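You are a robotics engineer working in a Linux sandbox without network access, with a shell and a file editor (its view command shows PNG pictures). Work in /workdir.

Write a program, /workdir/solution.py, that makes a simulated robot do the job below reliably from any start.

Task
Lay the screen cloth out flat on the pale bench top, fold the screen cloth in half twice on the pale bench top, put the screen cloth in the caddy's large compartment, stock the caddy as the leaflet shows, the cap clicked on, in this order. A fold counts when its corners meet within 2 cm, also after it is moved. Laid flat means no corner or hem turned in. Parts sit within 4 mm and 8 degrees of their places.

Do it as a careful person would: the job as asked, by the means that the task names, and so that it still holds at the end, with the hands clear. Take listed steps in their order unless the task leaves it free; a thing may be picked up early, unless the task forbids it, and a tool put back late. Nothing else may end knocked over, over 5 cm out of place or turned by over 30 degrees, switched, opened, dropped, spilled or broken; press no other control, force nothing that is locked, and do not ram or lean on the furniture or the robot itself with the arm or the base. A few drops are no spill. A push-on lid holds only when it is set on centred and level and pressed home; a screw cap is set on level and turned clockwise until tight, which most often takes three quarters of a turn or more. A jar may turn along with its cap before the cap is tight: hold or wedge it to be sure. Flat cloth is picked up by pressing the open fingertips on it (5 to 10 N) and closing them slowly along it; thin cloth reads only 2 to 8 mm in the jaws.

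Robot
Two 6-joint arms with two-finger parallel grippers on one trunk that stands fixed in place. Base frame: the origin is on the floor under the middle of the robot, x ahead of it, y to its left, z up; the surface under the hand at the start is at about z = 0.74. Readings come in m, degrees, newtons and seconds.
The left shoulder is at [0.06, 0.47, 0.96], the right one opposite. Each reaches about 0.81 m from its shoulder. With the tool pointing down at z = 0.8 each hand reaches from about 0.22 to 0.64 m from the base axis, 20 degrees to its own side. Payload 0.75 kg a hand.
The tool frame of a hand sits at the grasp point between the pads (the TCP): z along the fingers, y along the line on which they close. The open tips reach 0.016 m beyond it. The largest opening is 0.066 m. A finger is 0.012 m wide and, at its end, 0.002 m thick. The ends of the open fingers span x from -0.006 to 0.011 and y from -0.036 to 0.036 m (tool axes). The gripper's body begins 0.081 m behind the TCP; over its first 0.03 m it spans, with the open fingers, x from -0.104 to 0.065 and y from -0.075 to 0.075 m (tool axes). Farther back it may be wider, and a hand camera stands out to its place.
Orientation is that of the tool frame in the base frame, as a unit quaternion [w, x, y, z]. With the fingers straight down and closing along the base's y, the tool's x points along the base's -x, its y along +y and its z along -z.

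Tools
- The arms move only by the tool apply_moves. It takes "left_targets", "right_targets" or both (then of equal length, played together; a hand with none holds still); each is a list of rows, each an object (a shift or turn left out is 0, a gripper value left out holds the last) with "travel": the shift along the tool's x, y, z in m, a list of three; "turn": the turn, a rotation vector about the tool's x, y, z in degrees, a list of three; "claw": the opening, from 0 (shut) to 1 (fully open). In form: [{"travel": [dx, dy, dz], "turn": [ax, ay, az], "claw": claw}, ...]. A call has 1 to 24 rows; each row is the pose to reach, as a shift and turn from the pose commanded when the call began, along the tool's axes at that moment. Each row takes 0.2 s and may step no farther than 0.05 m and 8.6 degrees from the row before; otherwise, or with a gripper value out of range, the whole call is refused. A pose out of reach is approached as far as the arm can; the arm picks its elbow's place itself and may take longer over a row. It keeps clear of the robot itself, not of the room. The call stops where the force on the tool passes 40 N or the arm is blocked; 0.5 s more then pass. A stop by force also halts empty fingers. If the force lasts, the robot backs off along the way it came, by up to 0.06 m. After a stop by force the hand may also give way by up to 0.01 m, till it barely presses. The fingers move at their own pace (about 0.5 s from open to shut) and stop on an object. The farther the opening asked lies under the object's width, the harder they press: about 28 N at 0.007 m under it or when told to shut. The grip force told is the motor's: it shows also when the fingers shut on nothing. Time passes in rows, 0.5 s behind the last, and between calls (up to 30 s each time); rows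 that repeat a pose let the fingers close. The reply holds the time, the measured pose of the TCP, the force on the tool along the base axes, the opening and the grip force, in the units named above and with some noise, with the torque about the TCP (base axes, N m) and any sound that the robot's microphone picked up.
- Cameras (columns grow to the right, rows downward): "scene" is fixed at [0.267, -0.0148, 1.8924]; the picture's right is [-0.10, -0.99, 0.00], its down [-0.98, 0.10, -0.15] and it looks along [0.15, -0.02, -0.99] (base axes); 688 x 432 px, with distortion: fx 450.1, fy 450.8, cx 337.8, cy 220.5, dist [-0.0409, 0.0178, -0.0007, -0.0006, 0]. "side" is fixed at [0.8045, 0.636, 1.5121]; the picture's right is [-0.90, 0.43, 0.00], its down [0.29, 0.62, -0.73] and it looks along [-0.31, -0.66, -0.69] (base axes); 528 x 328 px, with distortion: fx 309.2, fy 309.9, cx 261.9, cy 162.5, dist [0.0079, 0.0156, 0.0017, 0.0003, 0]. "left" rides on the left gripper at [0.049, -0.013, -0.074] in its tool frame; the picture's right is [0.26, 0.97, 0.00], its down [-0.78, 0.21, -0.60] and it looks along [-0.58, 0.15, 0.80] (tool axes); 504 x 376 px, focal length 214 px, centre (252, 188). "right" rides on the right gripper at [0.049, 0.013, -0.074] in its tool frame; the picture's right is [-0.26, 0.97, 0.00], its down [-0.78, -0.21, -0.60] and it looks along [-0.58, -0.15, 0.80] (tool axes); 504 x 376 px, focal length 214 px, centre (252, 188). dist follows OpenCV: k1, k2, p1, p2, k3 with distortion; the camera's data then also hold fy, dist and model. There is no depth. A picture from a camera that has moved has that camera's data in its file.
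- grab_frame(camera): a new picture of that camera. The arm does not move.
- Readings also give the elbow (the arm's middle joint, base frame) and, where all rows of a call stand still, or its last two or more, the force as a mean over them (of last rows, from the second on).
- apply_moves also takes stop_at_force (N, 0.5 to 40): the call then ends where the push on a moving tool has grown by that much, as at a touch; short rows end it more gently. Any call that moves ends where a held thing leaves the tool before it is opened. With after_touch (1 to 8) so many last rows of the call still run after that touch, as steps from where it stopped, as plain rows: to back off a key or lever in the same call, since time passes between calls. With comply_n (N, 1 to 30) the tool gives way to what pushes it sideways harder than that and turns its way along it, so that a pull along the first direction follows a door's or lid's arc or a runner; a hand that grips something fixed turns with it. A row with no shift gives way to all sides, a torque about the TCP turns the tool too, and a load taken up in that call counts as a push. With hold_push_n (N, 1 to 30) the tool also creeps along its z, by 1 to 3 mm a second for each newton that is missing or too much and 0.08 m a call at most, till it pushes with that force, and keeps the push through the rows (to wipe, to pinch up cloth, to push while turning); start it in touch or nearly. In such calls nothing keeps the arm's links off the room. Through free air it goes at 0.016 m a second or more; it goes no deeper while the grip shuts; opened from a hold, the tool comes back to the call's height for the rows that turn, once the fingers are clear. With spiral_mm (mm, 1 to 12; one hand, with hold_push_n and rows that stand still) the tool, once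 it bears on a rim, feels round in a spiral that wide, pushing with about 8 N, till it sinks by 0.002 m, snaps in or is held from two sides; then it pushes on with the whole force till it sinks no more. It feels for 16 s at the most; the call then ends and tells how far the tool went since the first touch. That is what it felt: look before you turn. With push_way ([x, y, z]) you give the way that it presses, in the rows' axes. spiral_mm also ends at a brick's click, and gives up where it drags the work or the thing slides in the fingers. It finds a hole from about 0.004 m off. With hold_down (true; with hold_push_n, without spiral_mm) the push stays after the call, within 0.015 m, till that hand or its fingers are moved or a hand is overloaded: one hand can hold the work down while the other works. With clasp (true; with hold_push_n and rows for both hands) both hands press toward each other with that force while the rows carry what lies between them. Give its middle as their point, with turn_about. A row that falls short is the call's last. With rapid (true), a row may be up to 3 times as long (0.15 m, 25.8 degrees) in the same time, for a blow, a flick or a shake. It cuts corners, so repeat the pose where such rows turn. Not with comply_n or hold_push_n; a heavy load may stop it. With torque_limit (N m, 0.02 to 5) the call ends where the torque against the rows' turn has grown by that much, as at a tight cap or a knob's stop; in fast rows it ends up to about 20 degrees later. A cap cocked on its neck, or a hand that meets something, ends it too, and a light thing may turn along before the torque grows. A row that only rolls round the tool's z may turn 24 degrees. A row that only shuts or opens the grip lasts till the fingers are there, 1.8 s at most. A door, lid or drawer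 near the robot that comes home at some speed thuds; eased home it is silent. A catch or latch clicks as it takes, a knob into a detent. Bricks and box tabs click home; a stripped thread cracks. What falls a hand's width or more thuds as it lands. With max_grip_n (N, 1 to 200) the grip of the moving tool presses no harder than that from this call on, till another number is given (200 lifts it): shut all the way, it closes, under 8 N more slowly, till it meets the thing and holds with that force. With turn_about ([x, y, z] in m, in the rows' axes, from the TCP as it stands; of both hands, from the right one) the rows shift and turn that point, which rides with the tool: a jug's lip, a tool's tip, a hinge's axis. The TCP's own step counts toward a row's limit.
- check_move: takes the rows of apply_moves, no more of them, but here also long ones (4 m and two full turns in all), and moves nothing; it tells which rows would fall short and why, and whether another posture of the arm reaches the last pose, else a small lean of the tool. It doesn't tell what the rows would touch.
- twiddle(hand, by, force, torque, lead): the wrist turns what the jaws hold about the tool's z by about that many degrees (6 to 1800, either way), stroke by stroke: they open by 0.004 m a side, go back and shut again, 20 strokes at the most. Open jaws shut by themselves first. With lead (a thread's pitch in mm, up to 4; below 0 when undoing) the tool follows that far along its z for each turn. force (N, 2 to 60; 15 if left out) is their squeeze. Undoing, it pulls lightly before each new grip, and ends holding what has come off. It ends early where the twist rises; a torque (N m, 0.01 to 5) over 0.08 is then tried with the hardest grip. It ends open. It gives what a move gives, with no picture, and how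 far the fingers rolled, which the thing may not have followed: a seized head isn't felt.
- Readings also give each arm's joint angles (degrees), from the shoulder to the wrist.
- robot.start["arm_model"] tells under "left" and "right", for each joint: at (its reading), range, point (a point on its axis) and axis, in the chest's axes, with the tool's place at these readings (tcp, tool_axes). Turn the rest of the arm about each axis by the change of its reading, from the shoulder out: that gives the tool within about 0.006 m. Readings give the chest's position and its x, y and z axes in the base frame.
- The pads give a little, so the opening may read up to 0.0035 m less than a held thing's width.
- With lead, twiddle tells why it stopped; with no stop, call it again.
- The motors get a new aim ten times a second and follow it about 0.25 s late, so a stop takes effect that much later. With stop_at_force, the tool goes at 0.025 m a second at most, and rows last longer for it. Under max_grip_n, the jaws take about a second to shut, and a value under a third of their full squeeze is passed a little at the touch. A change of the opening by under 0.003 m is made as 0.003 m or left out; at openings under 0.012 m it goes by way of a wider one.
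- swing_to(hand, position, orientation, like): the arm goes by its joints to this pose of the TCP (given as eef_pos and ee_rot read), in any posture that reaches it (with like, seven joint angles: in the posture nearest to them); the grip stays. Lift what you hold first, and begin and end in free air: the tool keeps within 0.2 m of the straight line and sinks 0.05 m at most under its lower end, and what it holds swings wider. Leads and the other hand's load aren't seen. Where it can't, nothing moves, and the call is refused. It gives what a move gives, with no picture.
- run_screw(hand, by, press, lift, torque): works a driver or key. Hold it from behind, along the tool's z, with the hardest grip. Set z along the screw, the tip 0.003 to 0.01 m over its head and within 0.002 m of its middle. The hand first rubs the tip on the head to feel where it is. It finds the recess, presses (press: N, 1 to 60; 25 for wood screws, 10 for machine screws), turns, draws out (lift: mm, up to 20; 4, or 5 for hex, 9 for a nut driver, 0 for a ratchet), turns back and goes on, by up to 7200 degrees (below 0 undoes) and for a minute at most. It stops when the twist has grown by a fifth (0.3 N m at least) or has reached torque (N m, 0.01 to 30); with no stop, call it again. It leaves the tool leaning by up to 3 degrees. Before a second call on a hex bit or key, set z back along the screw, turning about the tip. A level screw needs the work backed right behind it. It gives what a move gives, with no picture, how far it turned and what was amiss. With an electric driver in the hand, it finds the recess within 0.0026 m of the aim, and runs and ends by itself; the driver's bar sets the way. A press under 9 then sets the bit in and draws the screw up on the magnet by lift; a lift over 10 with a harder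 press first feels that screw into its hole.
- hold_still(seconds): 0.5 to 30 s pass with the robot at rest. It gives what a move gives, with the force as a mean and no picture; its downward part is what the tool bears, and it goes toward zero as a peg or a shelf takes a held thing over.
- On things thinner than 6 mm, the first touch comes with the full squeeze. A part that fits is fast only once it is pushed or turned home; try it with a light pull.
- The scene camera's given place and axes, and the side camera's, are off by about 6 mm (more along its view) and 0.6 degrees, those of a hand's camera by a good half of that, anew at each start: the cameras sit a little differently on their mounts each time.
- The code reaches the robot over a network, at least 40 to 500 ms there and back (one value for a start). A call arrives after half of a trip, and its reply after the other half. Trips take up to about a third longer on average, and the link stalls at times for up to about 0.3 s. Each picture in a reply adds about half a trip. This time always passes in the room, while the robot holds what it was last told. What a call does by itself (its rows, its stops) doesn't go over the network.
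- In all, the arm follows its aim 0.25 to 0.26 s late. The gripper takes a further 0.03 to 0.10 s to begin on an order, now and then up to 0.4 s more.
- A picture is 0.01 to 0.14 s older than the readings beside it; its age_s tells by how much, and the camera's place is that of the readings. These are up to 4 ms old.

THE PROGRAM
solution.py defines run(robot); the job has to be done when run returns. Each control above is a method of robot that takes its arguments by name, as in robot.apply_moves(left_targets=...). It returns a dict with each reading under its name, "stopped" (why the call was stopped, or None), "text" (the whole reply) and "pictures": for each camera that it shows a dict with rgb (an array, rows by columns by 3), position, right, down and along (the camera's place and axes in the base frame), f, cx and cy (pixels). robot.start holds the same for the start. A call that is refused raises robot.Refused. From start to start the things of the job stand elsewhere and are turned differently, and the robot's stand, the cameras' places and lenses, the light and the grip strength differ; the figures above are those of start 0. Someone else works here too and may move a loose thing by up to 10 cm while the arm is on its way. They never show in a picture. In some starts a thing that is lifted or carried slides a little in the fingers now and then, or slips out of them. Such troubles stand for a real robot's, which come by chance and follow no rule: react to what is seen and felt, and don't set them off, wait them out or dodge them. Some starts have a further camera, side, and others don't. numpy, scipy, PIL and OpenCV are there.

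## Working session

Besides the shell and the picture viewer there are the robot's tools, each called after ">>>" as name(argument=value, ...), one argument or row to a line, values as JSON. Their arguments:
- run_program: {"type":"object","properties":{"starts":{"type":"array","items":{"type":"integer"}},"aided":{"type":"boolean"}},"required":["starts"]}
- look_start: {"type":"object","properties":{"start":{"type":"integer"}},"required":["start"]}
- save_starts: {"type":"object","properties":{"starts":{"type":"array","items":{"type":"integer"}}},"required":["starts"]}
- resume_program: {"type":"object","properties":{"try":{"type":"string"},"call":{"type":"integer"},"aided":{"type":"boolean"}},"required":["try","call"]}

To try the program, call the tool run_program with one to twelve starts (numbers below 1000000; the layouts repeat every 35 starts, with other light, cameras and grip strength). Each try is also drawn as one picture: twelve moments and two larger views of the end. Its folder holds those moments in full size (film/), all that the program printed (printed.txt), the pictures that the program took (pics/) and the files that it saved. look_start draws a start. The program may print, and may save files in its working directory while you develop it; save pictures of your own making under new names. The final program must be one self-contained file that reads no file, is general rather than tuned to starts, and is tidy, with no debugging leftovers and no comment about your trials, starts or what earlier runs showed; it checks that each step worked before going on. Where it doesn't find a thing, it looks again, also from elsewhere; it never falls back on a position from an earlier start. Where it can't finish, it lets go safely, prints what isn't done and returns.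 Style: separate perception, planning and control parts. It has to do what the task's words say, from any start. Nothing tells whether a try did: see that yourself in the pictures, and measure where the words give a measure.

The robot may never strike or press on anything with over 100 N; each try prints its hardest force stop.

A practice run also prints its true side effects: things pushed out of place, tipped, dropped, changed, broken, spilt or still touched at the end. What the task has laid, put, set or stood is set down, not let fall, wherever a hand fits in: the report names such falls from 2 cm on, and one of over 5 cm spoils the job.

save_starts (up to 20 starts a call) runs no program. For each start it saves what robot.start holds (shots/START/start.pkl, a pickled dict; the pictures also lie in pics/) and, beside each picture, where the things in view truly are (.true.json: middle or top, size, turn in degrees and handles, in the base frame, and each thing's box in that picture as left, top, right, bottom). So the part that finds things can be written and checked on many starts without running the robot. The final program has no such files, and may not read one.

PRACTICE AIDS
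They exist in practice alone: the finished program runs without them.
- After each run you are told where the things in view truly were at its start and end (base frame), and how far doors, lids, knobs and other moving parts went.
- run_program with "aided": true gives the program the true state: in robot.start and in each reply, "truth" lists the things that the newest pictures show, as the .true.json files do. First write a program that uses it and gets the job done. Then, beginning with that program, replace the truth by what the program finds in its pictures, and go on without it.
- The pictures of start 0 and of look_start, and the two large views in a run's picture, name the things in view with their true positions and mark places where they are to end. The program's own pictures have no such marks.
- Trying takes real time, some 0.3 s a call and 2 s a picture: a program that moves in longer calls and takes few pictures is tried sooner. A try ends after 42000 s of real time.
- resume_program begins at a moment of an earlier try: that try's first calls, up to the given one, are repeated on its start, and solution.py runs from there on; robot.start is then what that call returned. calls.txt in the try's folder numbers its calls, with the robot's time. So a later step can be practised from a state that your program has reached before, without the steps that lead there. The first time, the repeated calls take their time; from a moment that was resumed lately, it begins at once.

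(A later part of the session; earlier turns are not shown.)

>>> run_program(
  starts=[163,164,165,166,167,168,169,170,171,172,173,174],
  aided=true,
)

```text
start 163: the program ran to its end; ended at 2505 s after 1144 calls; force stops 0; side effects: none; picture: runs/111_start163/film.png
truly, at the start (base frame, m): screen cloth middle [0.434, 0.211, 0.759], its own corners [[0.535, 0.227, 0.753], [0.468, 0.253, 0.741], [0.368, 0.291, 0.743], [0.44, 0.08, 0.742]], 26% lying open; pale bench top top [0.595, -0.09, 0.74], turned 90.0 degrees; caddy's large compartment top [0.414, -0.385, 0.744], turned -90.0 degrees; screen cleaner middle [0.37, 0.041, 0.799], turned 70.0 degrees; dusting brush middle [0.265, 0.25, 0.8], turned -88.0 degrees; swab tube middle [0.369, 0.384, 0.785], turned 10.0 degrees; air bulb middle [0.421, 0.297, 0.801], turned -167.0 degrees; pump cap middle [0.316, 0.369, 0.755], turned 144.0 degrees; supplies tray middle [0.266, 0.245, 0.749], turned -88.0 degrees
truly, at the end (base frame, m): screen cloth middle [0.404, -0.058, 0.742], its own corners [[0.552, -0.203, 0.747], [0.263, -0.207, 0.741], [0.262, 0.087, 0.744], [0.501, 0.049, 0.746]], 97% lying open; pale bench top top [0.595, -0.09, 0.74], turned 90.0 degrees; caddy's large compartment top [0.414, -0.385, 0.744], turned -90.0 degrees; screen cleaner middle [0.502, 0.366, 0.799], turned 115.0 degrees; dusting brush middle [0.265, 0.25, 0.8], turned -88.0 degrees; swab tube middle [0.369, 0.384, 0.785], turned 10.0 degrees; air bulb middle [0.44, 0.466, 0.801], turned -76.0 degrees; pump cap middle [0.316, 0.369, 0.755], turned 144.0 degrees; cleaning caddy middle [0.45, -0.385, 0.758], turned -90.0 degrees; caddy leaflet middle [0.779, -0.082, 0.873], turned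 -96.0 degrees

start 164: the program ran to its end; ended at 2404 s after 966 calls; force stops 0; side effects: none; picture: runs/111_start164/film.png
truly, at the start (base frame, m): screen cloth middle [0.471, 0.124, 0.76], its own corners [[0.578, 0.102, 0.745], [0.537, 0.136, 0.742], [0.422, 0.21, 0.741], [0.431, -0.008, 0.741]], 29% lying open; pale bench top top [0.645, -0.19, 0.74], turned 90.0 degrees; caddy's large compartment top [0.464, -0.485, 0.744], turned -90.0 degrees; screen cleaner middle [0.43, 0.305, 0.799], turned 41.0 degrees; dusting brush middle [0.336, 0.113, 0.8], turned -92.0 degrees; swab tube middle [0.365, 0.273, 0.785], turned -72.0 degrees; air bulb middle [0.314, 0.028, 0.805], turned 87.0 degrees; pump cap middle [0.497, 0.04, 0.755], turned 147.0 degrees; supplies tray middle [0.335, 0.108, 0.749], turned -92.0 degrees
truly, at the end (base frame, m): screen cloth middle [0.46, -0.104, 0.743], its own corners [[0.48, -0.258, 0.745], [0.567, -0.003, 0.743], [0.57, 0.015, 0.745], [0.473, -0.259, 0.742]], 50% lying open; pale bench top top [0.645, -0.19, 0.74], turned 90.0 degrees; caddy's large compartment top [0.464, -0.485, 0.744], turned -90.0 degrees; screen cleaner middle [0.43, 0.305, 0.799], turned 41.0 degrees; dusting brush middle [0.365, 0.108, 0.8], turned -92.0 degrees; swab tube middle [0.365, 0.273, 0.785], turned -72.0 degrees; air bulb middle [0.329, 0.366, 0.801], turned 132.0 degrees; pump cap middle [0.534, 0.364, 0.755], turned -166.0 degrees; supplies tray middle [0.362, 0.096, 0.749], turned -104.0 degrees

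start 165: the program ran to its end; ended at 2749 s after 1146 calls; force stops 0; side effects: none; picture: runs/111_start165/film.png
truly, at the start (base frame, m): screen cloth middle [0.532, 0.21, 0.762], its own corners [[0.637, 0.179, 0.75], [0.595, 0.22, 0.741], [0.477, 0.302, 0.741], [0.563, 0.14, 0.741]], 25% lying open; pale bench top top [0.645, -0.09, 0.74], turned 90.0 degrees; caddy's large compartment top [0.464, -0.385, 0.744], turned -90.0 degrees; screen cleaner middle [0.472, 0.315, 0.8], turned 57.0 degrees; dusting brush middle [0.329, 0.242, 0.8], turned -92.0 degrees; swab tube middle [0.492, 0.125, 0.785], turned -173.0 degrees; air bulb middle [0.394, 0.019, 0.801], turned 157.0 degrees; pump cap middle [0.422, 0.381, 0.755], turned 161.0 degrees; supplies tray middle [0.329, 0.237, 0.749], turned -92.0 degrees; cleaning caddy middle [0.5, -0.385, 0.758], turned -90.0 degrees
truly, at the end (base frame, m): screen cloth middle [0.466, -0.377, 0.748], its own corners [[0.53, -0.299, 0.753], [0.532, -0.309, 0.758], [0.527, -0.307, 0.745], [0.526, -0.302, 0.747]], 27% lying open; pale bench top top [0.645, -0.09, 0.74], turned 90.0 degrees; caddy's large compartment top [0.464, -0.385, 0.744], turned -90.0 degrees; screen cleaner middle [0.466, 0.47, 0.799], turned 87.0 degrees; dusting brush middle [0.329, 0.242, 0.8], turned -92.0 degrees; swab tube middle [0.523, 0.37, 0.785], turned 142.0 degrees; air bulb middle [0.344, 0.469, 0.801], turned -143.0 degrees; pump cap middle [0.422, 0.381, 0.755], turned 161.0 degrees; supplies tray middle [0.329, 0.237, 0.749], turned -92.0 degrees

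start 166: the program ran to its end; ended at 2555 s after 1162 calls; force stops 0; side effects: none; picture: runs/111_start166/film.png
truly, at the start (base frame, m): screen cloth middle [0.519, 0.275, 0.761], its own corners [[0.626, 0.253, 0.75], [0.586, 0.287, 0.741], [0.459, 0.374, 0.742], [0.515, 0.193, 0.741]], 23% lying open; pale bench top top [0.645, -0.04, 0.74], turned 90.0 degrees; caddy's large compartment top [0.464, -0.335, 0.744], turned -90.0 degrees; screen cleaner middle [0.27, 0.394, 0.799], turned -34.0 degrees; dusting brush middle [0.33, 0.285, 0.8], turned -90.0 degrees; swab tube middle [0.273, 0.091, 0.785], turned 179.0 degrees; air bulb middle [0.436, 0.095, 0.801], turned -47.0 degrees; pump cap middle [0.271, 0.293, 0.755], turned -131.0 degrees; supplies tray middle [0.33, 0.28, 0.749], turned -90.0 degrees
truly, at the end (base frame, m): screen cloth middle [0.452, -0.019, 0.742], its own corners [[0.323, 0.125, 0.741], [0.346, -0.167, 0.741], [0.597, -0.163, 0.748], [0.596, 0.127, 0.741]], 92% lying open; pale bench top top [0.645, -0.04, 0.74], turned 90.0 degrees; caddy's large compartment top [0.464, -0.335, 0.744], turned -90.0 degrees; screen cleaner middle [0.27, 0.394, 0.799], turned -34.0 degrees; dusting brush middle [0.33, 0.285, 0.8], turned -90.0 degrees; swab tube middle [0.33, 0.518, 0.785], turned -107.0 degrees; air bulb middle [0.429, 0.518, 0.801], turned -2.0 degrees; pump cap middle [0.271, 0.293, 0.755], turned -131.0 degrees; supplies tray middle [0.33, 0.28, 0.749], turned -90.0 degrees

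start 167: the program ran to its end; ended at 2623 s after 1230 calls; force stops 0; side effects: none; picture: runs/111_start167/film.png
truly, at the start (base frame, m): screen cloth middle [0.459, 0.219, 0.758], its own corners [[0.565, 0.179, 0.744], [0.526, 0.215, 0.741], [0.438, 0.328, 0.741], [0.43, 0.159, 0.752]], 28% lying open; pale bench top top [0.645, -0.14, 0.74], turned 90.0 degrees; caddy's large compartment top [0.464, -0.435, 0.744], turned -90.0 degrees; screen cleaner middle [0.461, 0.073, 0.799], turned 40.0 degrees; dusting brush middle [0.306, 0.167, 0.8], turned -89.0 degrees; swab tube middle [0.478, 0.357, 0.753], turned -48.0 degrees; air bulb middle [0.3, 0.013, 0.801], turned 105.0 degrees; pump cap middle [0.393, 0.311, 0.755], turned 146.0 degrees; supplies tray middle [0.306, 0.162, 0.749], turned -89.0 degrees
truly, at the end (base frame, m): screen cloth middle [0.419, -0.042, 0.743], its own corners [[0.561, 0.038, 0.744], [0.559, 0.04, 0.741], [0.391, -0.203, 0.746], [0.389, -0.202, 0.747]], 52% lying open; pale bench top top [0.645, -0.14, 0.74], turned 90.0 degrees; caddy's large compartment top [0.464, -0.435, 0.744], turned -90.0 degrees; screen cleaner middle [0.572, 0.334, 0.799], turned 70.0 degrees; dusting brush middle [0.306, 0.167, 0.8], turned -89.0 degrees; swab tube middle [0.49, 0.414, 0.785], turned 18.0 degrees; air bulb middle [0.308, 0.356, 0.801], turned 149.0 degrees; pump cap middle [0.39, 0.376, 0.755], turned 177.0 degrees; supplies tray middle [0.306, 0.162, 0.749], turned -89.0 degrees

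start 168: the program ran to its end; ended at 2421 s after 1059 calls; force stops 0; side effects: none; picture: runs/111_start168/film.png
truly, at the start (base frame, m): screen cloth middle [0.45, 0.219, 0.759], its own corners [[0.567, 0.187, 0.748], [0.516, 0.22, 0.741], [0.453, 0.331, 0.741], [0.411, 0.175, 0.745]], 26% lying open; pale bench top top [0.645, -0.09, 0.74], turned 90.0 degrees; caddy's large compartment top [0.464, -0.385, 0.744], turned -90.0 degrees; screen cleaner middle [0.512, 0.28, 0.799], turned 106.0 degrees; dusting brush middle [0.33, 0.235, 0.8], turned -90.0 degrees; swab tube middle [0.306, 0.135, 0.789], turned 32.0 degrees; air bulb middle [0.311, 0.313, 0.805], turned 121.0 degrees; pump cap middle [0.471, 0.352, 0.755], turned -177.0 degrees; supplies tray middle [0.33, 0.23, 0.749], turned -90.0 degrees
truly, at the end (base frame, m): screen cloth middle [0.485, -0.048, 0.75], its own corners [[0.347, -0.023, 0.744], [0.498, -0.232, 0.754], [0.372, -0.068, 0.746], [0.5, 0.117, 0.743]], 44% lying open; pale bench top top [0.645, -0.09, 0.74], turned 90.0 degrees; caddy's large compartment top [0.464, -0.385, 0.744], turned -90.0 degrees; screen cleaner middle [0.526, 0.388, 0.799], turned 61.0 degrees; dusting brush middle [0.33, 0.235, 0.8], turned -90.0 degrees; swab tube middle [0.345, 0.467, 0.785], turned 92.0 degrees; air bulb middle [0.311, 0.313, 0.805], turned 121.0 degrees; pump cap middle [0.465, 0.468, 0.755], turned -163.0 degrees; supplies tray middle [0.33, 0.23, 0.749], turned -90.0 degrees

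start 169: the program ran to its end; ended at 2408 s after 1105 calls; force stops 0; side effects: none; picture: runs/111_start169/film.png
truly, at the start (base frame, m): screen cloth middle [0.476, 0.112, 0.76], its own corners [[0.583, 0.112, 0.741], [0.528, 0.139, 0.741], [0.412, 0.188, 0.741], [0.465, 0.014, 0.741]], 22% lying open; pale bench top top [0.645, -0.19, 0.74], turned 90.0 degrees; caddy's large compartment top [0.464, -0.485, 0.744], turned -90.0 degrees; screen cleaner middle [0.418, 0.122, 0.799], turned 11.0 degrees; dusting brush middle [0.357, 0.152, 0.8], turned -85.0 degrees; swab tube middle [0.409, 0.202, 0.785], turned -92.0 degrees; air bulb middle [0.355, -0.18, 0.801], turned -130.0 degrees; pump cap middle [0.269, 0.19, 0.755], turned -136.0 degrees; supplies tray middle [0.357, 0.147, 0.749], turned -85.0 degrees
truly, at the end (base frame, m): screen cloth middle [0.464, -0.099, 0.746], its own corners [[0.508, -0.304, 0.768], [0.354, -0.105, 0.741], [0.499, 0.112, 0.742], [0.391, -0.109, 0.764]], 45% lying open; pale bench top top [0.645, -0.19, 0.74], turned 90.0 degrees; caddy's large compartment top [0.464, -0.485, 0.744], turned -90.0 degrees; screen cleaner middle [0.543, 0.369, 0.799], turned 94.0 degrees; dusting brush middle [0.356, 0.152, 0.8], turned -86.0 degrees; swab tube middle [0.404, 0.368, 0.785], turned -93.0 degrees; air bulb middle [0.305, 0.348, 0.801], turned -144.0 degrees; pump cap middle [0.269, 0.19, 0.755], turned -136.0 degrees; supplies tray middle [0.356, 0.147, 0.749], turned -86.0 degrees

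start 170: the program ran to its end; ended at 2528 s after 922 calls; force stops 0; side effects: none; picture: runs/111_start170/film.png
truly, at the start (base frame, m): screen cloth middle [0.436, 0.107, 0.76], its own corners [[0.542, 0.073, 0.744], [0.504, 0.118, 0.741], [0.404, 0.185, 0.741], [0.376, -0.015, 0.742]], 31% lying open; pale bench top top [0.645, -0.14, 0.74], turned 90.0 degrees; caddy's large compartment top [0.464, -0.435, 0.744], turned -90.0 degrees; screen cleaner middle [0.459, 0.184, 0.799], turned -49.0 degrees; dusting brush middle [0.33, 0.185, 0.8], turned -90.0 degrees; swab tube middle [0.315, 0.36, 0.785], turned 113.0 degrees; air bulb middle [0.289, -0.012, 0.801], turned -164.0 degrees; pump cap middle [0.385, 0.195, 0.755], turned -146.0 degrees; supplies tray middle [0.33, 0.18, 0.749], turned -90.0 degrees; cleaning caddy middle [0.5, -0.435, 0.758], turned -90.0 degrees
truly, at the end (base frame, m): screen cloth middle [0.462, -0.174, 0.745], its own corners [[0.537, -0.108, 0.741], [0.535, -0.113, 0.749], [0.52, -0.097, 0.741], [0.496, -0.083, 0.748]], 28% lying open; pale bench top top [0.645, -0.14, 0.74], turned 90.0 degrees; caddy's large compartment top [0.464, -0.435, 0.744], turned -90.0 degrees; screen cleaner middle [0.465, 0.337, 0.799], turned -3.0 degrees; dusting brush middle [0.324, 0.191, 0.8], turned -74.0 degrees; swab tube middle [0.315, 0.36, 0.785], turned 113.0 degrees; air bulb middle [0.425, 0.256, 0.801], turned -149.0 degrees; pump cap middle [0.426, 0.416, 0.755], turned -104.0 degrees; supplies tray middle [0.33, 0.181, 0.749], turned -85.0 degrees

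start 171: the program ran to its end; ended at 2409 s after 1088 calls; force stops 0; side effects: none; picture: runs/111_start171/film.png
truly, at the start (base frame, m): screen cloth middle [0.43, 0.144, 0.76], its own corners [[0.538, 0.116, 0.754], [0.482, 0.168, 0.741], [0.39, 0.232, 0.742], [0.359, 0.028, 0.741]], 26% lying open; pale bench top top [0.645, -0.14, 0.74], turned 90.0 degrees; caddy's large compartment top [0.464, -0.435, 0.744], turned -90.0 degrees; screen cleaner middle [0.528, 0.086, 0.799], turned 174.0 degrees; dusting brush middle [0.32, 0.204, 0.8], turned -90.0 degrees; swab tube middle [0.284, 0.364, 0.785], turned 49.0 degrees; air bulb middle [0.423, -0.087, 0.801], turned 106.0 degrees; pump cap middle [0.287, 0.031, 0.755], turned 123.0 degrees; supplies tray middle [0.32, 0.199, 0.749], turned -90.0 degrees
truly, at the end (base frame, m): screen cloth middle [0.428, -0.029, 0.745], its own corners [[0.506, 0.034, 0.742], [0.515, 0.008, 0.745], [0.511, 0.017, 0.745], [0.491, 0.052, 0.741]], 28% lying open; pale bench top top [0.645, -0.14, 0.74], turned 90.0 degrees; caddy's large compartment top [0.464, -0.435, 0.744], turned -90.0 degrees; screen cleaner middle [0.527, 0.417, 0.799], turned -141.0 degrees; dusting brush middle [0.317, 0.208, 0.8], turned -91.0 degrees; swab tube middle [0.284, 0.364, 0.785], turned 49.0 degrees; air bulb middle [0.442, 0.337, 0.801], turned 105.0 degrees; pump cap middle [0.387, 0.418, 0.755], turned 169.0 degrees; supplies tray middle [0.316, 0.203, 0.749], turned -91.0 degrees

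start 172: the program ran to its end; ended at 2564 s after 1089 calls; force stops 0; side effects: none; picture: runs/111_start172/film.png
truly, at the start (base frame, m): screen cloth middle [0.527, 0.184, 0.762], its own corners [[0.618, 0.213, 0.748], [0.561, 0.225, 0.741], [0.454, 0.269, 0.741], [0.572, 0.102, 0.741]], 21% lying open; pale bench top top [0.695, -0.04, 0.74], turned 90.0 degrees; caddy's large compartment top [0.514, -0.335, 0.744], turned -90.0 degrees; screen cleaner middle [0.425, 0.174, 0.799], turned -172.0 degrees; dusting brush middle [0.364, 0.297, 0.8], turned -89.0 degrees; swab tube middle [0.467, 0.118, 0.785], turned 13.0 degrees; air bulb middle [0.464, 0.37, 0.801], turned -18.0 degrees; pump cap middle [0.348, 0.206, 0.759], turned 77.0 degrees; supplies tray middle [0.364, 0.292, 0.749], turned -89.0 degrees; cleaning caddy middle [0.55, -0.335, 0.758], turned -90.0 degrees
truly, at the end (base frame, m): screen cloth middle [0.523, -0.034, 0.743], its own corners [[0.572, -0.196, 0.748], [0.377, -0.155, 0.755], [0.422, 0.135, 0.741], [0.659, 0.066, 0.743]], 74% lying open; pale bench top top [0.695, -0.04, 0.74], turned 90.0 degrees; caddy's large compartment top [0.514, -0.335, 0.744], turned -90.0 degrees; screen cleaner middle [0.435, 0.516, 0.799], turned -157.0 degrees; dusting brush middle [0.364, 0.297, 0.8], turned -89.0 degrees; swab tube middle [0.554, 0.514, 0.785], turned 43.0 degrees; air bulb middle [0.464, 0.37, 0.801], turned -18.0 degrees; pump cap middle [0.374, 0.25, 0.759], turned 75.0 degrees; supplies tray middle [0.364, 0.292, 0.749], turned -89.0 degrees

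start 173: the program ran to its end; ended at 2498 s after 1088 calls; force stops 1, the hardest at 48 N; side effects: none; picture: runs/111_start173/film.png
truly, at the start (base frame, m): screen cloth middle [0.527, 0.171, 0.758], its own corners [[0.63, 0.162, 0.749], [0.577, 0.188, 0.741], [0.465, 0.249, 0.741], [0.487, 0.057, 0.774]], 26% lying open; pale bench top top [0.645, -0.14, 0.74], turned 90.0 degrees; caddy's large compartment top [0.464, -0.435, 0.744], turned -90.0 degrees; screen cleaner middle [0.504, 0.048, 0.799], turned 118.0 degrees; dusting brush middle [0.33, 0.185, 0.8], turned -90.0 degrees; swab tube middle [0.275, 0.213, 0.785], turned -16.0 degrees; air bulb middle [0.38, 0.041, 0.801], turned -18.0 degrees; pump cap middle [0.416, 0.344, 0.755], turned -174.0 degrees; supplies tray middle [0.33, 0.18, 0.749], turned -90.0 degrees
truly, at the end (base frame, m): screen cloth middle [0.441, -0.089, 0.743], its own corners [[0.347, -0.27, 0.741], [0.572, -0.19, 0.749], [0.538, 0.092, 0.745], [0.272, 0.007, 0.749]], 92% lying open; pale bench top top [0.645, -0.14, 0.74], turned 90.0 degrees; caddy's large compartment top [0.464, -0.436, 0.744], turned -90.0 degrees; screen cleaner middle [0.51, 0.413, 0.799], turned 168.0 degrees; dusting brush middle [0.33, 0.185, 0.8], turned -90.0 degrees; swab tube middle [0.275, 0.213, 0.785], turned -16.0 degrees; air bulb middle [0.349, 0.416, 0.801], turned 28.0 degrees; pump cap middle [0.416, 0.344, 0.755], turned -174.0 degrees; cleaning caddy middle [0.5, -0.435, 0.758], turned -90.0 degrees; caddy leaflet middle [0.839, -0.163, 0.873], turned -77.0 degrees; supplies tray middle [0.33, 0.18, 0.749], turned -90.0 degrees

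start 174: the program ran to its end; ended at 2568 s after 1200 calls; force stops 0; side effects: none; picture: runs/111_start174/film.png
truly, at the start (base frame, m): screen cloth middle [0.405, 0.182, 0.759], its own corners [[0.52, 0.176, 0.751], [0.469, 0.191, 0.741], [0.329, 0.273, 0.741], [0.393, 0.117, 0.763]], 28% lying open; pale bench top top [0.595, -0.09, 0.74], turned 90.0 degrees; caddy's large compartment top [0.414, -0.385, 0.744], turned -90.0 degrees; screen cleaner middle [0.433, 0.293, 0.799], turned 132.0 degrees; dusting brush middle [0.275, 0.239, 0.8], turned -89.0 degrees; swab tube middle [0.369, 0.324, 0.785], turned 144.0 degrees; air bulb middle [0.434, 0.118, 0.801], turned 108.0 degrees; pump cap middle [0.347, 0.09, 0.755], turned 10.0 degrees; supplies tray middle [0.275, 0.234, 0.749], turned -89.0 degrees; caddy leaflet middle [0.758, -0.06, 0.873], turned -80.0 degrees; cleaning caddy middle [0.45, -0.385, 0.758], turned -90.0 degrees
truly, at the end (base frame, m): screen cloth middle [0.422, -0.374, 0.748], its own corners [[0.497, -0.304, 0.756], [0.491, -0.309, 0.753], [0.494, -0.313, 0.746], [0.489, -0.314, 0.768]], 27% lying open; pale bench top top [0.595, -0.09, 0.74], turned 90.0 degrees; caddy's large compartment top [0.414, -0.385, 0.744], turned -90.0 degrees; screen cleaner middle [0.433, 0.293, 0.799], turned 132.0 degrees; dusting brush middle [0.275, 0.239, 0.8], turned -89.0 degrees; swab tube middle [0.376, 0.464, 0.785], turned -170.0 degrees; air bulb middle [0.472, 0.423, 0.801], turned 154.0 degrees; pump cap middle [0.378, 0.363, 0.755], turned -30.0 degrees; supplies tray middle [0.275, 0.234, 0.749], turned -89.0 degrees
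```

```bash
cd /workdir/dev; ls ../runs/111_start*/v*.pkl | wc -l; ls ../runs/111_start*/v*.pkl | cut -d/ -f3 | uniq -c; python3 sum6.py 111 v | cut -c1-260; python3 f2.py 111 | cut -c1-220; grep -h "Error" ../runs/111_*/log.txt | sort | uniq -c
```

```text
40
      4 111_start163
      4 111_start165
      8 111_start166
      4 111_start167
      4 111_start168
      4 111_start169
      4 111_start172
      8 111_start174
163 | #0:26 1:33 St65 Da76 p91/12 p94/13 p97/13 k97/13 Flip82 Dt71 #10:p90 p96/12 p97/14 k98/9 98/9 FLAT@700 50 F1+7 X49 fp51 25 F2+16 26 r3(8) #20:26 E+16>16 25 C+15 26 26 26 26 1:32 St36 Sa52 Sa45 #30:St73 Da76 p78 p85 p90/9 p97/7 p97/5 k97/5 k97/7 Da74 #40:
164 | #0:28 St70 Sa92/3 X90 Dt76 p89 p92/8 p92/9 p93/7 Da75 #10:p87 p88 p92/28 p92/14 p94/29 p96/24 sl99/6F k98/6F 98/6F FLAT@919 50 F1+21 #20:X46 fp50 XF2(ay to do that with the cloth) 50 XF2(ay to do that with the cloth) 50 XF2(ay to do that with the cloth) 
165 | #0:X22 1:29 Sa43 St97/4F k98/4F 98/5F FLAT@515 51 F1-23 X50 X50 X50 #10:St62 Da77 p93/4 p94/10 p100/6F 100/6F FLAT@892 50 F1+4 27 F2+47 27 27 E-46>46 #20:1:34 St31 Sa31 St37 Sa36 St43 Sa78 Dt70 p85 p93/13 #30:p96/11 sl95/14 k96/12 Flip74 Da74 p97/9 p98/9
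166 | #0:21 1:32 1:42 Sa51 X51 X51 St49 St46 Sa36 1:29 #10:X29 Sa55 St79 Da68 p69 p85 p92/9 p96/11 p99/7F k98/7F #20:98/8F FLAT@974 50 F1+5 26 F2+12 26 r7(7) 26 E+12>12 25 C+8 25 25 26 26 #30:1:46 X46 Sa60 St74 Da74 p89 p93/7 p96/7F p96/8 p96/7F #40:p99/7F k99
167 | #0:27 1:42 X42 Sa43 St95/2 p96/6F p101/3F 101/3F FLAT@538 50 F1+5 X47 #10:fp51 26 F2+11 26 r10(12) 26 E+11>11 26 C+12 26 26 27 27 1:27 #20:1:32 Sa53 St79 Dt50 Sa90/6 Dt78 p89 p96/8 p97/7 p98/6F #30:98/6F FLAT@1343 49 F1+10 X43 XF2(he first fold has been 
168 | #0:24 1:36 Sa48 St87 Da74 p95/3 p98/4F 98/4F FLAT@530 50 F1+6 25 F2+15 #10:25 r2(7) 25 E+14>14 25 C+9 26 26 26 26 1:36 Sa95/12 p97/7F #20:sl96/6F k96/6F 96/6F FLAT@1072 49 F1+10 30 F2-107 Sa58 Sa39 St86 Da74 p92/5 #30:p96/5F p96/5F p97/4F p100/5F 100/5F 
169 | #0:29 1:31 Sa42 St92/16 Da75 p80 p83 p90/7 p90/9 p94/7 #10:p90 Dt72 p94/5 p96/5 p97/7F p100/7F 100/7F FLAT@784 50 F1+4 26 F2+14 26 r2(6) #20:26 E+13>13 25 C+9 25 25 26 26 X26 1:38 St53 Sa82 #30:Da51 St89 p95/6F p99/4F 99/5F FLAT@1422 50 F1+5 28 F2-58 X28
170 | #0:30 X33 X35 Sa40 St75 X77 X78 X78 X77 1:48 #10:Sa48 St80 Da68 p89 p93/4 p95/4 p99/7 sl100/33 sl99/34 k99/20 #20:Flip78 Dt78 p93/6 p95/17 p96/19 p97/19 p98/19 sl98/17 k99/7F k99/7F #30:99/7F FLAT@1554 51 F1+13 26 F2+19 26 r18(20) 26 E+20>20 26 C-24 X25 
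171 | #0:31 1:49 Sa85 Dt75 p95/6 p97/6F k98/5F 98/5F FLAT@507 49 F1+9 X43 XF2(he first fold has been upset) #10:43 Sa97/5F p97/7F 97/7F FLAT@728 50 F1+8 X44 XF2(he first fold has been upset) 44 Sa96/8 Dt78 p93/6 #20:p97/8F 97/8F FLAT@1022 50 F1+8 X43 XF2(he fi
172 | #0:X17 1:30 Sa43 St74 Da74 p73 p74 p73 p74 p74 #10:Dt65 p88 p95/7F p97/8F p96/11 p97/10 p96/10 Flip78 Da78 p86 #20:p92/22 p97/18 p97/17 k97/17 k98/16 k98/17 k97/8F 98/7F FLAT@1206 49 F1+19 26 F2+17 #30:26 r12(17) 26 E+17>17 25 C+18 25 25 25 25 1:49 X49 X
173 | #0:26 1:33 Sa44 1:28 X29 X31 Sa42 St67 Da71 p92/6 #10:p94/6 p96/6 p95/6 p96/11 p97/9 97/9 FLAT@753 50 F1+17 27 F2-29 1:48 X47 #20:X48 X49 X48 X49 1:26 Sa48 Sa39 X12 1:20 X20 #30:1:37 X39 X39 X40 1:24 X13 1:21 1:37 St59 Sa82 #40:Dt70 p89 p90 p92/15 p92/16
174 | #0:33 1:28 Sa54 X56 St89 Da75 p94/6 p96/6 p97/5 p98/5F #10:p100/5F 100/5F FLAT@626 50 F1+2 26 F2+11 26 r11(10) 26 E+11>11 26 C+12 25 25 26 #20:26 1:32 Sa50 St50 St86 Da71 p88 p96/3 p99/3F k99/3F #30:k99/5F 99/5F FLAT@1339 50 F1+8 X46 fp50 28 F2+48 28 28 
163 335 [379.3, -0.6] -31 [30, -7] [[305.2, -75.5], [418.8, -93.5]] -99: P71 
163 358 [371.2, 7.2] -32 [30, -7] [[305.2, -75.5], [418.8, -93.5]] -99: P48 h44 h44/48 
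      u [138 150 152 147] v [79 76 70 72] z [1 3 3 8] max 16 top 0.754 share 1.02 [150.5, 152.6] OK
163 868 [385.3, -2.1] -29 [30, -7] [[305.2, -75.5], [418.8, -93.5]] -99: P41 h27 
163 893 [367.1, 10.0] -30 [30, -7] [[305.2, -75.5], [418.8, -93.5]] -99: P51 h51 h48/51 
      u [141 164 161 144] v [81 45 66 74] z [2 1 2 4] max 42 top 0.762 share 1.06 [159.0, 161.6]
164 383 [413.2, -59.3] -15 [30, -7] [[380.0, -92.7], [490.0, -126.3]] -107: P43 h43 
164 888 [411.6, -83.6] -16 [35, -2] [[380.0, -105.2], [490.0, -138.8]] -107: P35 h35 
165 395 [383.1, -9.1] -31 [30, -7] [[336.7, -73.5], [450.3, -91.5]] -99: P34 h34 h34/43 
      u [145 164 137 136] v [78 55 90 93] z [2 1 2 5] max 47 top 0.757 share 1.08 [162.5, 167.4] OK
165 1003 [383.4, -9.1] -30 [30, -7] [[336.7, -73.5], [450.3, -91.5]] -99: P34 h34 h34/43 
      u [146 151 152 147] v [73 72 71 71] z [1 5 12 14] max 13 top 0.757 share 1.02 [149.5, 153.4] OK
166 437 [380.8, 2.8] -31 [30, -7] [[346.7, -50.5], [460.3, -68.5]] -99: P54 h48 h48/48 
      u [144 151 151 143] v [67 62 63 68] z [1 1 4 7] max 12 top 0.754 share 1.03 [152.3, 153.7] OK
166 789 [380.8, 3.0] -31 [30, -7] [[346.7, -50.5], [460.3, -68.5]] -99: P54 h33 h30/51 
      u [146 151 150 146] v [65 61 64 68] z [1 1 9 7] max 11 top 0.756 share 1.04 [153.1, 153.4] OK
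167 277 [394.1, -9.5] -31 [30, -7] [[373.7, -75.5], [487.3, -93.5]] -99: P60 h30 
167 302 [382.1, -2.9] -33 [30, -7] [[373.7, -75.5], [487.3, -93.5]] -99: P62 h55 h55/51 
      u [140 145 145 140] v [64 62 68 68] z [3 5 6 12] max 11 top 0.754 share 1.04 [152.1, 155.7] OK
167 658 [399.8, -11.0] -31 [35, -2] [[373.7, -75.5], [487.3, -93.5]] -99: P55 h51 
167 997 [405.2, -13.8] -35 [30, -7] [[373.7, -75.5], [487.3, -93.5]] -99: P64 
167 1168 [399.8, -12.6] -32 [30, -7] [[373.7, -75.5], [487.3, -93.5]] -99: P55 h21 
167 1195 [381.3, -5.0] -32 [30, -7] [[373.7, -75.5], [487.3, -93.5]] -99: P69 
168 253 [383.1, -2.3] -32 [30, -7] [[346.7, -79.5], [460.3, -97.5]] -99: P52 h52 h52/42 
      u [139 152 152 151] v [70 66 63 68] z [1 2 6 7] max 15 top 0.756 share 1.01 [148.0, 151.1] OK
168 507 [386.0, -2.6] -33 [30, -7] [[346.7, -79.5], [460.3, -97.5]] -99: P36 h36 h36/48 
      u [148 160 199 148] v [58 -29 -35 44] z [6 1 7 2] max 107 top 0.777 share 1.18 [178.2, 196.2]
168 716 [382.0, -1.2] -32 [30, -7] [[346.7, -79.5], [460.3, -97.5]] -99: P60 h54 h54/64 
      u [146 139 182 148] v [61 73 17 65] z [1 7 9 13] max 71 top 0.767 share 1.12 [162.1, 178.5]
168 948 [385.1, -0.3] -32 [30, -7] [[346.7, -79.5], [460.3, -97.5]] -99: P36 h36 h36/50 
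      u [146 156 148 126] v [57 56 75 72] z [2 3 5 20] max 38 top 0.766 share 1.06 [152.2, 163.7] OK
169 383 [427.9, -64.1] -16 [40, 3] [[407.0, -84.2], [517.0, -117.8]] -107: P48 h48 h48/41 
      u [148 156 154 154] v [68 56 67 66] z [1 1 4 6] max 14 top 0.758 share 1.04 [153.0, 154.6] OK
169 693 [428.5, -63.1] -17 [40, 3] [[407.0, -84.2], [517.0, -117.8]] -107: P46 h46 h46/48 
      u [128 141 172 169] v [76 68 40 39] z [6 4 1 3] max 58 top 0.756 share 1.13 [166.1, 172.6]
170 591 [388.7, -21.5] -32 [30, -7] [[353.2, -90.0], [466.8, -108.0]] -99: P32 h32 h32/40 
      u [143 148 149 146] v [69 65 68 75] z [1 9 11 19] max 19 top 0.759 share 1.05 [152.6, 158.0] OK
170 886 [389.2, -24.7] -32 [30, -7] [[353.2, -90.0], [466.8, -108.0]] -99: P32 h29 h29/40 
      u [146 163 138 132] v [71 49 86 84] z [1 8 1 10] max 47 top 0.757 share 1.09 [161.2, 163.5] OK
171 248 [380.2, -1.5] -31 [30, -7] [[355.2, -77.5], [468.8, -95.5]] -99: P52 h49 
171 350 [377.7, -0.4] -32 [30, -7] [[355.2, -77.5], [468.8, -95.5]] -99: P38 h38 
171 483 [377.4, -0.6] -33 [30, -7] [[355.2, -77.5], [468.8, -95.5]] -99: P41 h38 
171 587 [378.4, -0.2] -32 [30, -7] [[355.2, -77.5], [468.8, -95.5]] -99: P38 h38 
171 691 [378.2, -0.3] -32 [30, -7] [[355.2, -77.5], [468.8, -95.5]] -99: P52 h52 
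171 874 [380.0, 0.1] -32 [30, -7] [[355.2, -77.5], [468.8, -95.5]] -99: P64 
171 898 [371.5, 7.4] -33 [30, -7] [[355.2, -77.5], [468.8, -95.5]] -99: P52 h49 h49/41 
      u [152 159 132 126] v [57 54 80 90] z [3 3 1 4] max 50 top 0.757 share 1.12 [162.9, 175.2] OK
171 1064 [378.7, -2.4] -32 [30, -7] [[355.2, -77.5], [468.8, -95.5]] -99: P52 h49 h49/64 
      u [130 138 168 153] v [80 75 48 66] z [5 5 1 2] max 50 top 0.758 share 1.08 [156.4, 167.1]
172 520 [405.6, -27.3] -22 [40, 3] [[380.2, -54.5], [493.8, -72.5]] -99: P35 h32 h32/48 
      u [148 152 155 145] v [70 64 70 72] z [1 7 11 17] max 17 top 0.757 share 1.04 [152.7, 153.4] OK
173 355 [397.6, -27.1] -33 [30, -7] [[346.7, -102.5], [460.3, -120.5]] -99: P43 h43 h43/43 
      u [143 147 166 139] v [70 68 54 57] z [1 1 1 6] max 29 top 0.761 share 1.09 [158.4, 165.7]
174 303 [370.4, 9.6] -31 [30, -7] [[313.2, -79.5], [426.8, -97.5]] -99: P34 h31 h31/42 
      u [138 144 145 143] v [66 61 67 67] z [1 2 9 10] max 11 top 0.754 share 1.02 [151.5, 152.0] OK
174 641 [371.7, 10.4] -31 [30, -7] [[313.2, -79.5], [426.8, -97.5]] -99: P57 h21 
174 666 [352.8, 23.4] -32 [30, -7] [[313.2, -79.5], [426.8, -97.5]] -99: P62 h44 h44/47 
      u [151 158 127 123] v [47 46 75 80] z [1 10 5 4] max 48 top 0.758 share 1.11 [164.0, 174.2] OK
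174 1058 [372.5, 11.0] -32 [30, -7] [[313.2, -79.5], [426.8, -97.5]] -99: P47 h44 h44/47 
      u [140 145 149 136] v [65 60 61 57] z [3 9 15 17] max 17 top 0.759 share 1.03 [150.1, 153.4] OK
```

```bash
cd /workdir/dev; grep -h -A14 "F2 plan" ../runs/111_start171/log.txt | cut -c1-230 | head -70; sed -n 1,200p ../src/51_cloth_skills.py
```

```text
[248 t544] F2 plan [380.2, -1.5] -31 [30, -7] [[355.2, -77.5], [468.8, -95.5]] -99
[252 t555] bear {'left': ([1.1, -5.5, 6.4], 3.4, [1.0, -2.0, 10.0])}
[253 t557] bear {'left': ([2.1, -6.9, 8.7], 3.4, [1.0, -2.0, 11.0])}
[254 t560] pinched {'left': ([380.2, -1.5], -31, 30, 0.0052, [-5.3, -3.3, 1.1], 11, 0)}
[255 t561] hold [0.0049]
[261 t572] ridge corners [[533, 53, 742], [392, -164, 741], [391, -162, 750], [533, 51, 745]] gaps [259, 258, 4, 9, 257, 256] open 0.46 top 0.772 
[263 t577] REGRIP 0.0026
[265 t580] ridge corners [[531, 55, 741], [401, -158, 741], [396, -157, 750], [530, 42, 745]] gaps [250, 251, 14, 10, 238, 240] open 0.45 top 0.772 
[267 t584] REGRIP 0.0029
[269 t587] ridge corners [[531, 55, 741], [400, -158, 741], [395, -158, 750], [530, 41, 745]] gaps [250, 253, 15, 10, 238, 241] open 0.45 top 0.772 
[271 t591] MISHAP the fingers do not get both layers of the ridge
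[278 t603] f9 corners [[531, 56, 741], [400, -159, 741], [395, -158, 750], [530, 41, 745]] gaps [252, 254, 16, 10, 239, 241] open 0.45 top 0.77 
[278 t603] f9 area 0.433 sides [257.5, 140.0, 248.3, 136.7] bulge [7.1, 3.5, 7.5, 5.2] miss [3.9, 4.4, 3.4, 2.6] 
[278 t603] MISHAP fold it in half again the first fold has been upset
[281 t606] f10 corners [[531, 56, 741], [400, -159, 741], [395, -158, 750], [530, 41, 745]] gaps [252, 254, 16, 10, 239, 241] open 0.45 top 0.77 
--
[350 t764] F2 plan [377.7, -0.4] -32 [30, -7] [[355.2, -77.5], [468.8, -95.5]] -99
[354 t775] bear {'left': ([0.8, -4.7, 5.7], 3.9, [0.0, -2.0, 8.0])}
[355 t777] bear {'left': ([2.0, -6.5, 8.5], 3.8, [1.0, -2.0, 11.0])}
[356 t780] pinched {'left': ([377.7, -0.4], -32, 30, 0.0038, [-3.9, -3.2, 1.1], 10, 0)}
[357 t781] hold [0.0038]
[363 t792] ridge corners [[531, 49, 741], [395, -162, 741], [392, -164, 748], [531, 46, 744]] gaps [251, 254, 4, 8, 249, 252] open 0.46 top 0.771 
[365 t797] REGRIP 0.0032
[367 t800] ridge corners [[530, 54, 741], [400, -156, 741], [396, -159, 748], [528, 41, 743]] gaps [247, 252, 13, 9, 235, 240] open 0.45 top 0.771 
[369 t804] REGRIP 0.0029
[371 t807] ridge corners [[530, 52, 741], [396, -158, 741], [392, -160, 748], [528, 42, 743]] gaps [249, 253, 10, 8, 240, 244] open 0.45 top 0.771 
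[373 t810] MISHAP the fingers do not get both layers of the ridge
[380 t823] f15 corners [[530, 52, 741], [396, -158, 741], [392, -161, 748], [528, 42, 743]] gaps [249, 254, 10, 9, 240, 244] open 0.46 top 0.77 
[380 t823] f15 area 0.435 sides [259.0, 142.5, 247.1, 138.8] bulge [7.0, 3.8, 4.5, 4.4] miss [3.7, 3.9, 1.8, 3.8] 
[380 t823] MISHAP fold it in half again the first fold has been upset
[383 t826] f16 corners [[530, 52, 741], [396, -158, 741], [392, -161, 748], [528, 42, 743]] gaps [249, 254, 10, 9, 240, 244] open 0.46 top 0.77 
--
[483 t1058] F2 plan [377.4, -0.6] -33 [30, -7] [[355.2, -77.5], [468.8, -95.5]] -99
[487 t1069] bear {'left': ([1.0, -4.7, 5.4], 3.7, [2.0, -4.0, 6.0])}
[488 t1070] bear {'left': ([2.4, -6.6, 8.5], 3.6, [2.0, -3.0, 9.0])}
[489 t1074] pinched {'left': ([377.4, -0.6], -33, 30, 0.0041, [-4.0, -2.9, 1.1], 9, 0)}
[490 t1075] hold [0.0038]
[496 t1086] ridge corners [[532, 50, 741], [392, -161, 741], [390, -162, 748], [528, 46, 743]] gaps [253, 255, 6, 7, 248, 250] open 0.45 top 0.772 
[498 t1091] REGRIP 0.0035
[500 t1094] ridge corners [[530, 52, 741], [395, -157, 741], [391, -159, 748], [526, 41, 743]] gaps [249, 253, 12, 8, 237, 241] open 0.45 top 0.772 
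[502 t1098] REGRIP 0.0029
[504 t1101] ridge corners [[530, 52, 741], [393, -158, 741], [389, -160, 749], [525, 40, 743]] gaps [251, 255, 13, 9, 238, 242] open 0.45 top 0.772 
[506 t1104] MISHAP the fingers do not get both layers of the ridge
[513 t1116] f23 corners [[530, 52, 741], [393, -158, 741], [389, -160, 749], [525, 40, 743]] gaps [251, 255, 13, 9, 238, 242] open 0.45 top 0.77 
[513 t1116] f23 area 0.433 sides [258.0, 140.6, 249.4, 133.5] bulge [9.3, 4.1, 5.6, 4.1] miss [4.5, 3.9, 2.9, 5.0] 
[513 t1116] MISHAP fold it in half again the first fold has been upset
[516 t1120] f24 corners [[530, 52, 741], [393, -158, 741], [389, -160, 749], [525, 40, 743]] gaps [251, 255, 13, 9, 238, 242] open 0.45 top 0.77 
--
[587 t1281] F2 plan [378.4, -0.2] -32 [30, -7] [[355.2, -77.5], [468.8, -95.5]] -99
[591 t1292] bear {'left': ([1.5, -5.3, 6.3], 3.8, [1.0, -3.0, 8.0])}
[592 t1294] bear {'left': ([2.3, -6.6, 8.6], 3.7, [2.0, -3.0, 8.0])}
[593 t1297] pinched {'left': ([378.4, -0.2], -32, 30, 0.0038, [-4.3, -2.8, 1.4], 8, 0)}
[594 t1298] hold [0.0038]
[600 t1309] ridge corners [[532, 51, 741], [395, -159, 741], [394, -160, 747], [530, 44, 744]] gaps [251, 252, 8, 6, 244, 245] open 0.45 top 0.773 
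[602 t1314] REGRIP 0.0029
[604 t1317] ridge corners [[531, 51, 741], [395, -156, 741], [393, -157, 748], [528, 40, 743]] gaps [248, 250, 12, 7, 237, 239] open 0.45 top 0.772 
[606 t1321] REGRIP 0.0029
[608 t1324] ridge corners [[530, 56, 741], [394, -157, 741], [392, -158, 748], [527, 41, 744]] gaps [253, 255, 16, 7, 239, 241] open 0.46 top 0.772 
[610 t1327] MISHAP the fingers do not get both layers of the ridge
[617 t1339] f29 corners [[530, 53, 741], [394, -157, 741], [392, -158, 748], [527, 39, 744]] gaps [250, 252, 15, 7, 237, 239] open 0.45 top 0.771 
[617 t1339] f29 area 0.433 sides [259.3, 142.3, 247.8, 132.0] bulge [9.7, 4.1, 6.4, 4.0] miss [4.2, 3.2, 2.6, 6.1] 
[617 t1339] MISHAP fold it in half again the first fold has been upset
[620 t1342] f30 corners [[530, 53, 741], [394, -157, 741], [392, -158, 748], [527, 39, 744]] gaps [250, 252, 15, 7, 237, 239] open 0.45 top 0.771 
--
[691 t1504] F2 plan [378.2, -0.3] -32 [30, -7] [[355.2, -77.5], [468.8, -95.5]] -99
[695 t1515] bear {'left': ([1.3, -5.4, 5.8], 3.6, [0.0, -1.0, 8.0])}
[696 t1516] bear {'left': ([2.4, -6.9, 8.6], 3.5, [1.0, -2.0, 10.0])}
[697 t1519] pinched {'left': ([378.2, -0.3], -32, 30, 0.0052, [-3.7, -2.7, 1.1], 8, 0)}
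[698 t1520] hold [0.0052]
[704 t1531] ridge corners [[531, 54, 742], [394, -161, 741], [392, -164, 747], [524, 49, 746]] gaps [255, 259, 9, 7, 247, 251] open 0.46 top 0.772 


# ======================================================================================
# Control: pinching, stretching and laying the cloth
# ======================================================================================

CLOTH_HELD = 0.0009               # shut fingers read less than this when they are empty
FOUR_LAYERS = 0.0024              # and more than this with the twice folded cloth between them
WHOLE_RIDGE = 0.00395             # a ridge in the doubled cloth that reads less lacks its lower layer
BUNCHED = 0.0062                  # more than this, and the layers do not lie side by side
FIRM_PRESS = 14.5                 # N
LET_GO = 0.032                    # at a smaller opening the cloth clings to the fingers


def follow(rig, paths, **options):
    """Follow paths with hands that hold the cloth."""
    stopped = rig.play(paths, **options)["stopped"]
    if stopped or any(rig.arms[side].width < CLOTH_HELD for side in paths):
        raise Mishap(f"the cloth is not in the fingers, or the hand was stopped: {stopped}")


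def close_slowly(rig, grips, undo=False):
    """Shut the fingers, or open them again, over rows that all but stand still, so that they move at the rows' pace."""
    rows = max(8, round(max(grip.opening for grip in grips.values()) / 0.0055))
    if rig.play({side: [rig.arms[side].goal.shifted(UP * 0.0002 * (row % 2)) for row in range(rows + 3)] for side in grips},
                {side: np.linspace(grip.opening, 0, rows + 1)[::-1 if undo else 1][1:] for side, grip in grips.items()})["stopped"]:
        raise Mishap("the fingers were stopped")


def check_hold(rig, sides, least=CLOTH_HELD):
    log('hold', [rig.arms[side].width for side in sides])  #D
    if any(rig.arms[side].width < least for side in sides):
        raise Mishap("the fingers have not caught the cloth")


def bear_down(rig, sides, depth, steady=False):
    """Press on the bench by aiming about so far below where it holds the fingertips up; less far where the arm is stiffer.
    They then tend to slide away from the shoulder; to keep them steady, the aim also comes nearer."""
    reach = {side: (rig.arms[side].goal.tip - SHOULDER[side]) * [1, 1, 0] for side in sides}
    give = {side: np.clip((length(way) / 0.58) ** 2, 0.55, 1.15) for side, way in reach.items()}
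    down = {side: -UP - steady * np.clip((length(way) - 0.3) / 0.38, 0, 0.8) * unit(way) for side, way in reach.items()}
    for again in range(3):
        lacks = {side: depth * give[side] - rig.arms[side].held_up for side in sides if not again or rig.arms[side].force[2] < FIRM_PRESS}
        if max(lacks.values(), default=0) < 0.002:
            return
        if rig.play({side: [rig.arms[side].goal.shifted(down[side] * lack * share) for share in (0.4, 0.8, 1, 1)] for side, lack in lacks.items()})["stopped"]:
            break
        log('bear', {s: (mm(a.pose.tip - a.goal.tip), mm(a.pose.tip[2] - BENCH_Z), a.force.round().tolist()) for s, a in rig.arms.items() if s in sides})  #D
    raise Mishap("the fingers do not bear on the bench as they should")


def lift_off(rig, sides, height=0.035):
    rig.glide({side: rig.arms[side].goal.shifted(UP * (height + rig.arms[side].held_up)) for side in sides}, 0.1)


def come_down(rig, grips, heights=(0.012, 0.007, 0.003, 0.001)):
    """Bring the hands over the places of some pinches, and down till they all but touch."""
    rig.stow(*(side for side in SIDES if side not in grips))
    rig.travel({side: grip.hovering(rig.arms[side].errors) for side, grip in grips.items()}, openings={side: grip.opening for side, grip in grips.items()})
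    stopped = rig.glide({side: grip.above(0.018) for side, grip in grips.items()}, 0.2, max_grip_n=200)["stopped"]
    if stopped or any(length(rig.arms[side].pose.tip - rig.arms[side].goal.tip) > 0.012 for side in grips):
        raise Mishap("a hand met something on its way to the cloth")
    rig.play({side: [grip.above(height) for height in heights] for side, grip in grips.items()})


def pinch(rig, grips, lift=0.035, least=CLOTH_HELD, most=FULL_OPENING, steady=False):
    """Press the open fingertips on the cloth, close them slowly, and lift a little, if they have caught the right amount;
    give their widths before lifting. A hand that has missed the cloth before may have touched it with one finger only:
    it is rolled a little, each way in turn."""
    come_down(rig, {side: replace(grip, roll=grip.roll + (0, 2.5, -2.5)[rig.arms[side].misses % 3]) for side, grip in grips.items()})
    bear_down(rig, grips, 0.009 + 0.004 * any(rig.arms[side].misses for side in grips), steady)
    close_slowly(rig, grips)
    log('pinched', {side: (mm(grip.place), round(grip.yaw), grip.tilt, rig.arms[side].width, mm(rig.arms[side].pose.tip - grip.above(0).tip), round(float(rig.arms[side].force[2])), rig.arms[side].misses) for side, grip in grips.items()})  #D
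    arms = [rig.arms[side] for side in grips]
    for arm in arms:
        arm.misses = 0 if least <= arm.width <= most else arm.misses + 1
    if any(arm.misses for arm in arms):
        close_slowly(rig, grips, undo=True)
        lift_off(rig, grips)
        raise Mishap("the fingers have not caught the cloth")
    caught = {arm.side: arm.width for arm in arms}
    lift_off(rig, grips, lift)
    check_hold(rig, grips)
    return caught


def draw_ridge(rig, side, first, drawn, choosy):
    """Pinch both layers of the doubled cloth by its fold and draw them, so that a ridge rises behind the fingers."""
    least, most = (FOUR_LAYERS + 0.0003, BUNCHED) if choosy else (CLOTH_HELD, FULL_OPENING)
    caught = pinch(rig, {side: first}, RIDGE_LIFT, least, most, steady=True)[side]
    if choosy and rig.arms[side].width < np.clip(caught - 0.00075, least, least + 0.00045):
        rig.move(side, first.above(0.003), speed=0.06)
        release(rig, [side])
        raise Mishap("a layer has slipped out of the fingers")
    rig.move(side, drawn.above(RIDGE_LIFT), speed=0.06)


def take_ridge(rig, side, grip, choosy):
    """Close the fingers on the ridge that the other hand has drawn; lower down, if they do not get both its layers neatly."""
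    rig.travel({side: beside_ridge(rig.errors[side], grip)}, openings={side: grip.opening})
    rig.move(side, grip.above(0.06))
    film(rig, "ridge", [side, "side"])  #D
    for height, must_do in ((0.01, False), (0.0065, not choosy)):
        rig.move(side, grip.above(height), speed=0.08)
        close_slowly(rig, {side: grip})
        if must_do or WHOLE_RIDGE < rig.arms[side].width < BUNCHED + 0.001:
            return check_hold(rig, SIDES)
        log('REGRIP', rig.arms[side].width)  #D
        close_slowly(rig, {side: grip}, undo=True)
        film(rig, "ridge", [side])  #D
    release(rig, SIDES)
    raise Mishap("the fingers do not get both layers of the ridge")


def scoop(rig, side, poses):
    """Take the folded cloth by its spine with a slanted hand, going through these poses as the fingers close."""
    rig.fetch(side, poses[0].shifted(UP * 0.14), SCOOP_WIDTHS[0])
    rig.move(side, poses[0].shifted(UP * 0.017))
    rig.play({side: [poses[0].shifted(UP * height) for height in (0.009, 0.004, 0.001, 0)] + poses + poses[-1:] * 2},
             {side: np.r_[[SCOOP_WIDTHS[0]] * 4, SCOOP_WIDTHS]})
    arm = rig.arms[side]
    arm.misses = arm.misses + 1 if arm.width < FOUR_LAYERS else 0
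    film(rig, "scoop", [side, "side"])  #D
    check_hold(rig, [side], FOUR_LAYERS)


def stretch(rig, key, twists):
    """Draw the hands apart till the cloth between them is taut; give the bar's key then."""
    gap = lambda: length(rig.arms["left"].pose.tip - rig.arms["right"].pose.tip)
    while key[4] < 0.42:
        wider = key + [0, 0, 0, 0, 0.014]
        paths = bar_paths(rig.errors, [key, wider], twists)
        if paths is None:
            break
        follow(rig, paths)
        key = wider
        if key[4] - gap() > 0.006:
            break
    log('taut', mm(gap()), mm(key[4]), [rig.arms[side].width for side in SIDES])  #D
    return np.r_[key[:4], gap() - 0.002]


def draw_along(rig, presses, shifts):
    """Press on the cloth at two places and shift them: apart, to take out the pleats between, or both the same way."""
    come_down(rig, presses)
    bear_down(rig, presses, 0.007)
    goals = {side: rig.arms[side].goal for side in shifts}
    rig.play({side: straight(goal, goal.shifted(np.r_[shifts[side], 0]), count=12) for side, goal in goals.items()})
    log('swept', {s: (a.width, mm(a.goal.tip[:2]), mm(a.pose.tip - a.goal.tip), a.force.round().tolist()) for s, a in rig.arms.items()})  #D
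    lift_off(rig, shifts)


def stroke(rig, side, start, poses, openings):
    come_down(rig, {side: start})
    bear_down(rig, [side], 0.007, steady=True)
    sunk = rig.arms[side].goal.tip - start.above(0).tip
    rig.play({side: [pose.shifted(sunk) for pose in poses]}, {side: openings})
    film(rig, 'stroke', [side])  #D
    lift_off(rig, [side])


def release(rig, sides):
    """Let go of the cloth and lift the hands clear of it; give the places where they were."""
    places = np.array([rig.arms[side].pose.tip[:2] for side in sides])
    if any(rig.arms[side].opening < LET_GO for side in sides):
        rig.grip({side: LET_GO for side in sides}, rows=2)
    rig.glide({side: rig.arms[side].goal.shifted(UP * 0.05) for side in sides}, speed=0.12)
    return places


def slip_out(rig, sides):
    """Let go with slanted hands: draw the lower fingers out from under the cloth before lifting them."""
    rig.grip({side: LET_GO for side in sides}, rows=2)
    rig.glide({side: slipped_out(rig.arms[side].goal) for side in sides}, speed=0.12)


def put_down_anyhow(rig, bench):
    """After a mishap, lower whatever of the cloth is still held on to the bench and let go."""
    for side in SIDES:
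        if not rig.arms[side].in_step:
            rig.resume(side)
    held = [side for side in SIDES if rig.arms[side].opening < 0.01 and rig.arms[side].width > CLOTH_HELD]
    if len(held) == 1 and rig.arms[held[0]].pose.tip[2] > SAFE_Z:
        arm = rig.arms[held[0]]
        rig.stow(*(side for side in SIDES if side not in held))
        rig.travel({arm.side: over_work_area(arm.errors, bench, arm.pose.tip[2])})
        rig.move(arm.side, over_work_area(arm.errors, bench, BENCH_Z + 0.05))
    elif held:
        rig.glide({side: rig.arms[side].goal.shifted(UP * min(BENCH_Z + 0.05 - rig.arms[side].goal.tip[2], 0)) for side in held})
    rig.grip({side: 0.05 for side in SIDES}, rows=2)
```

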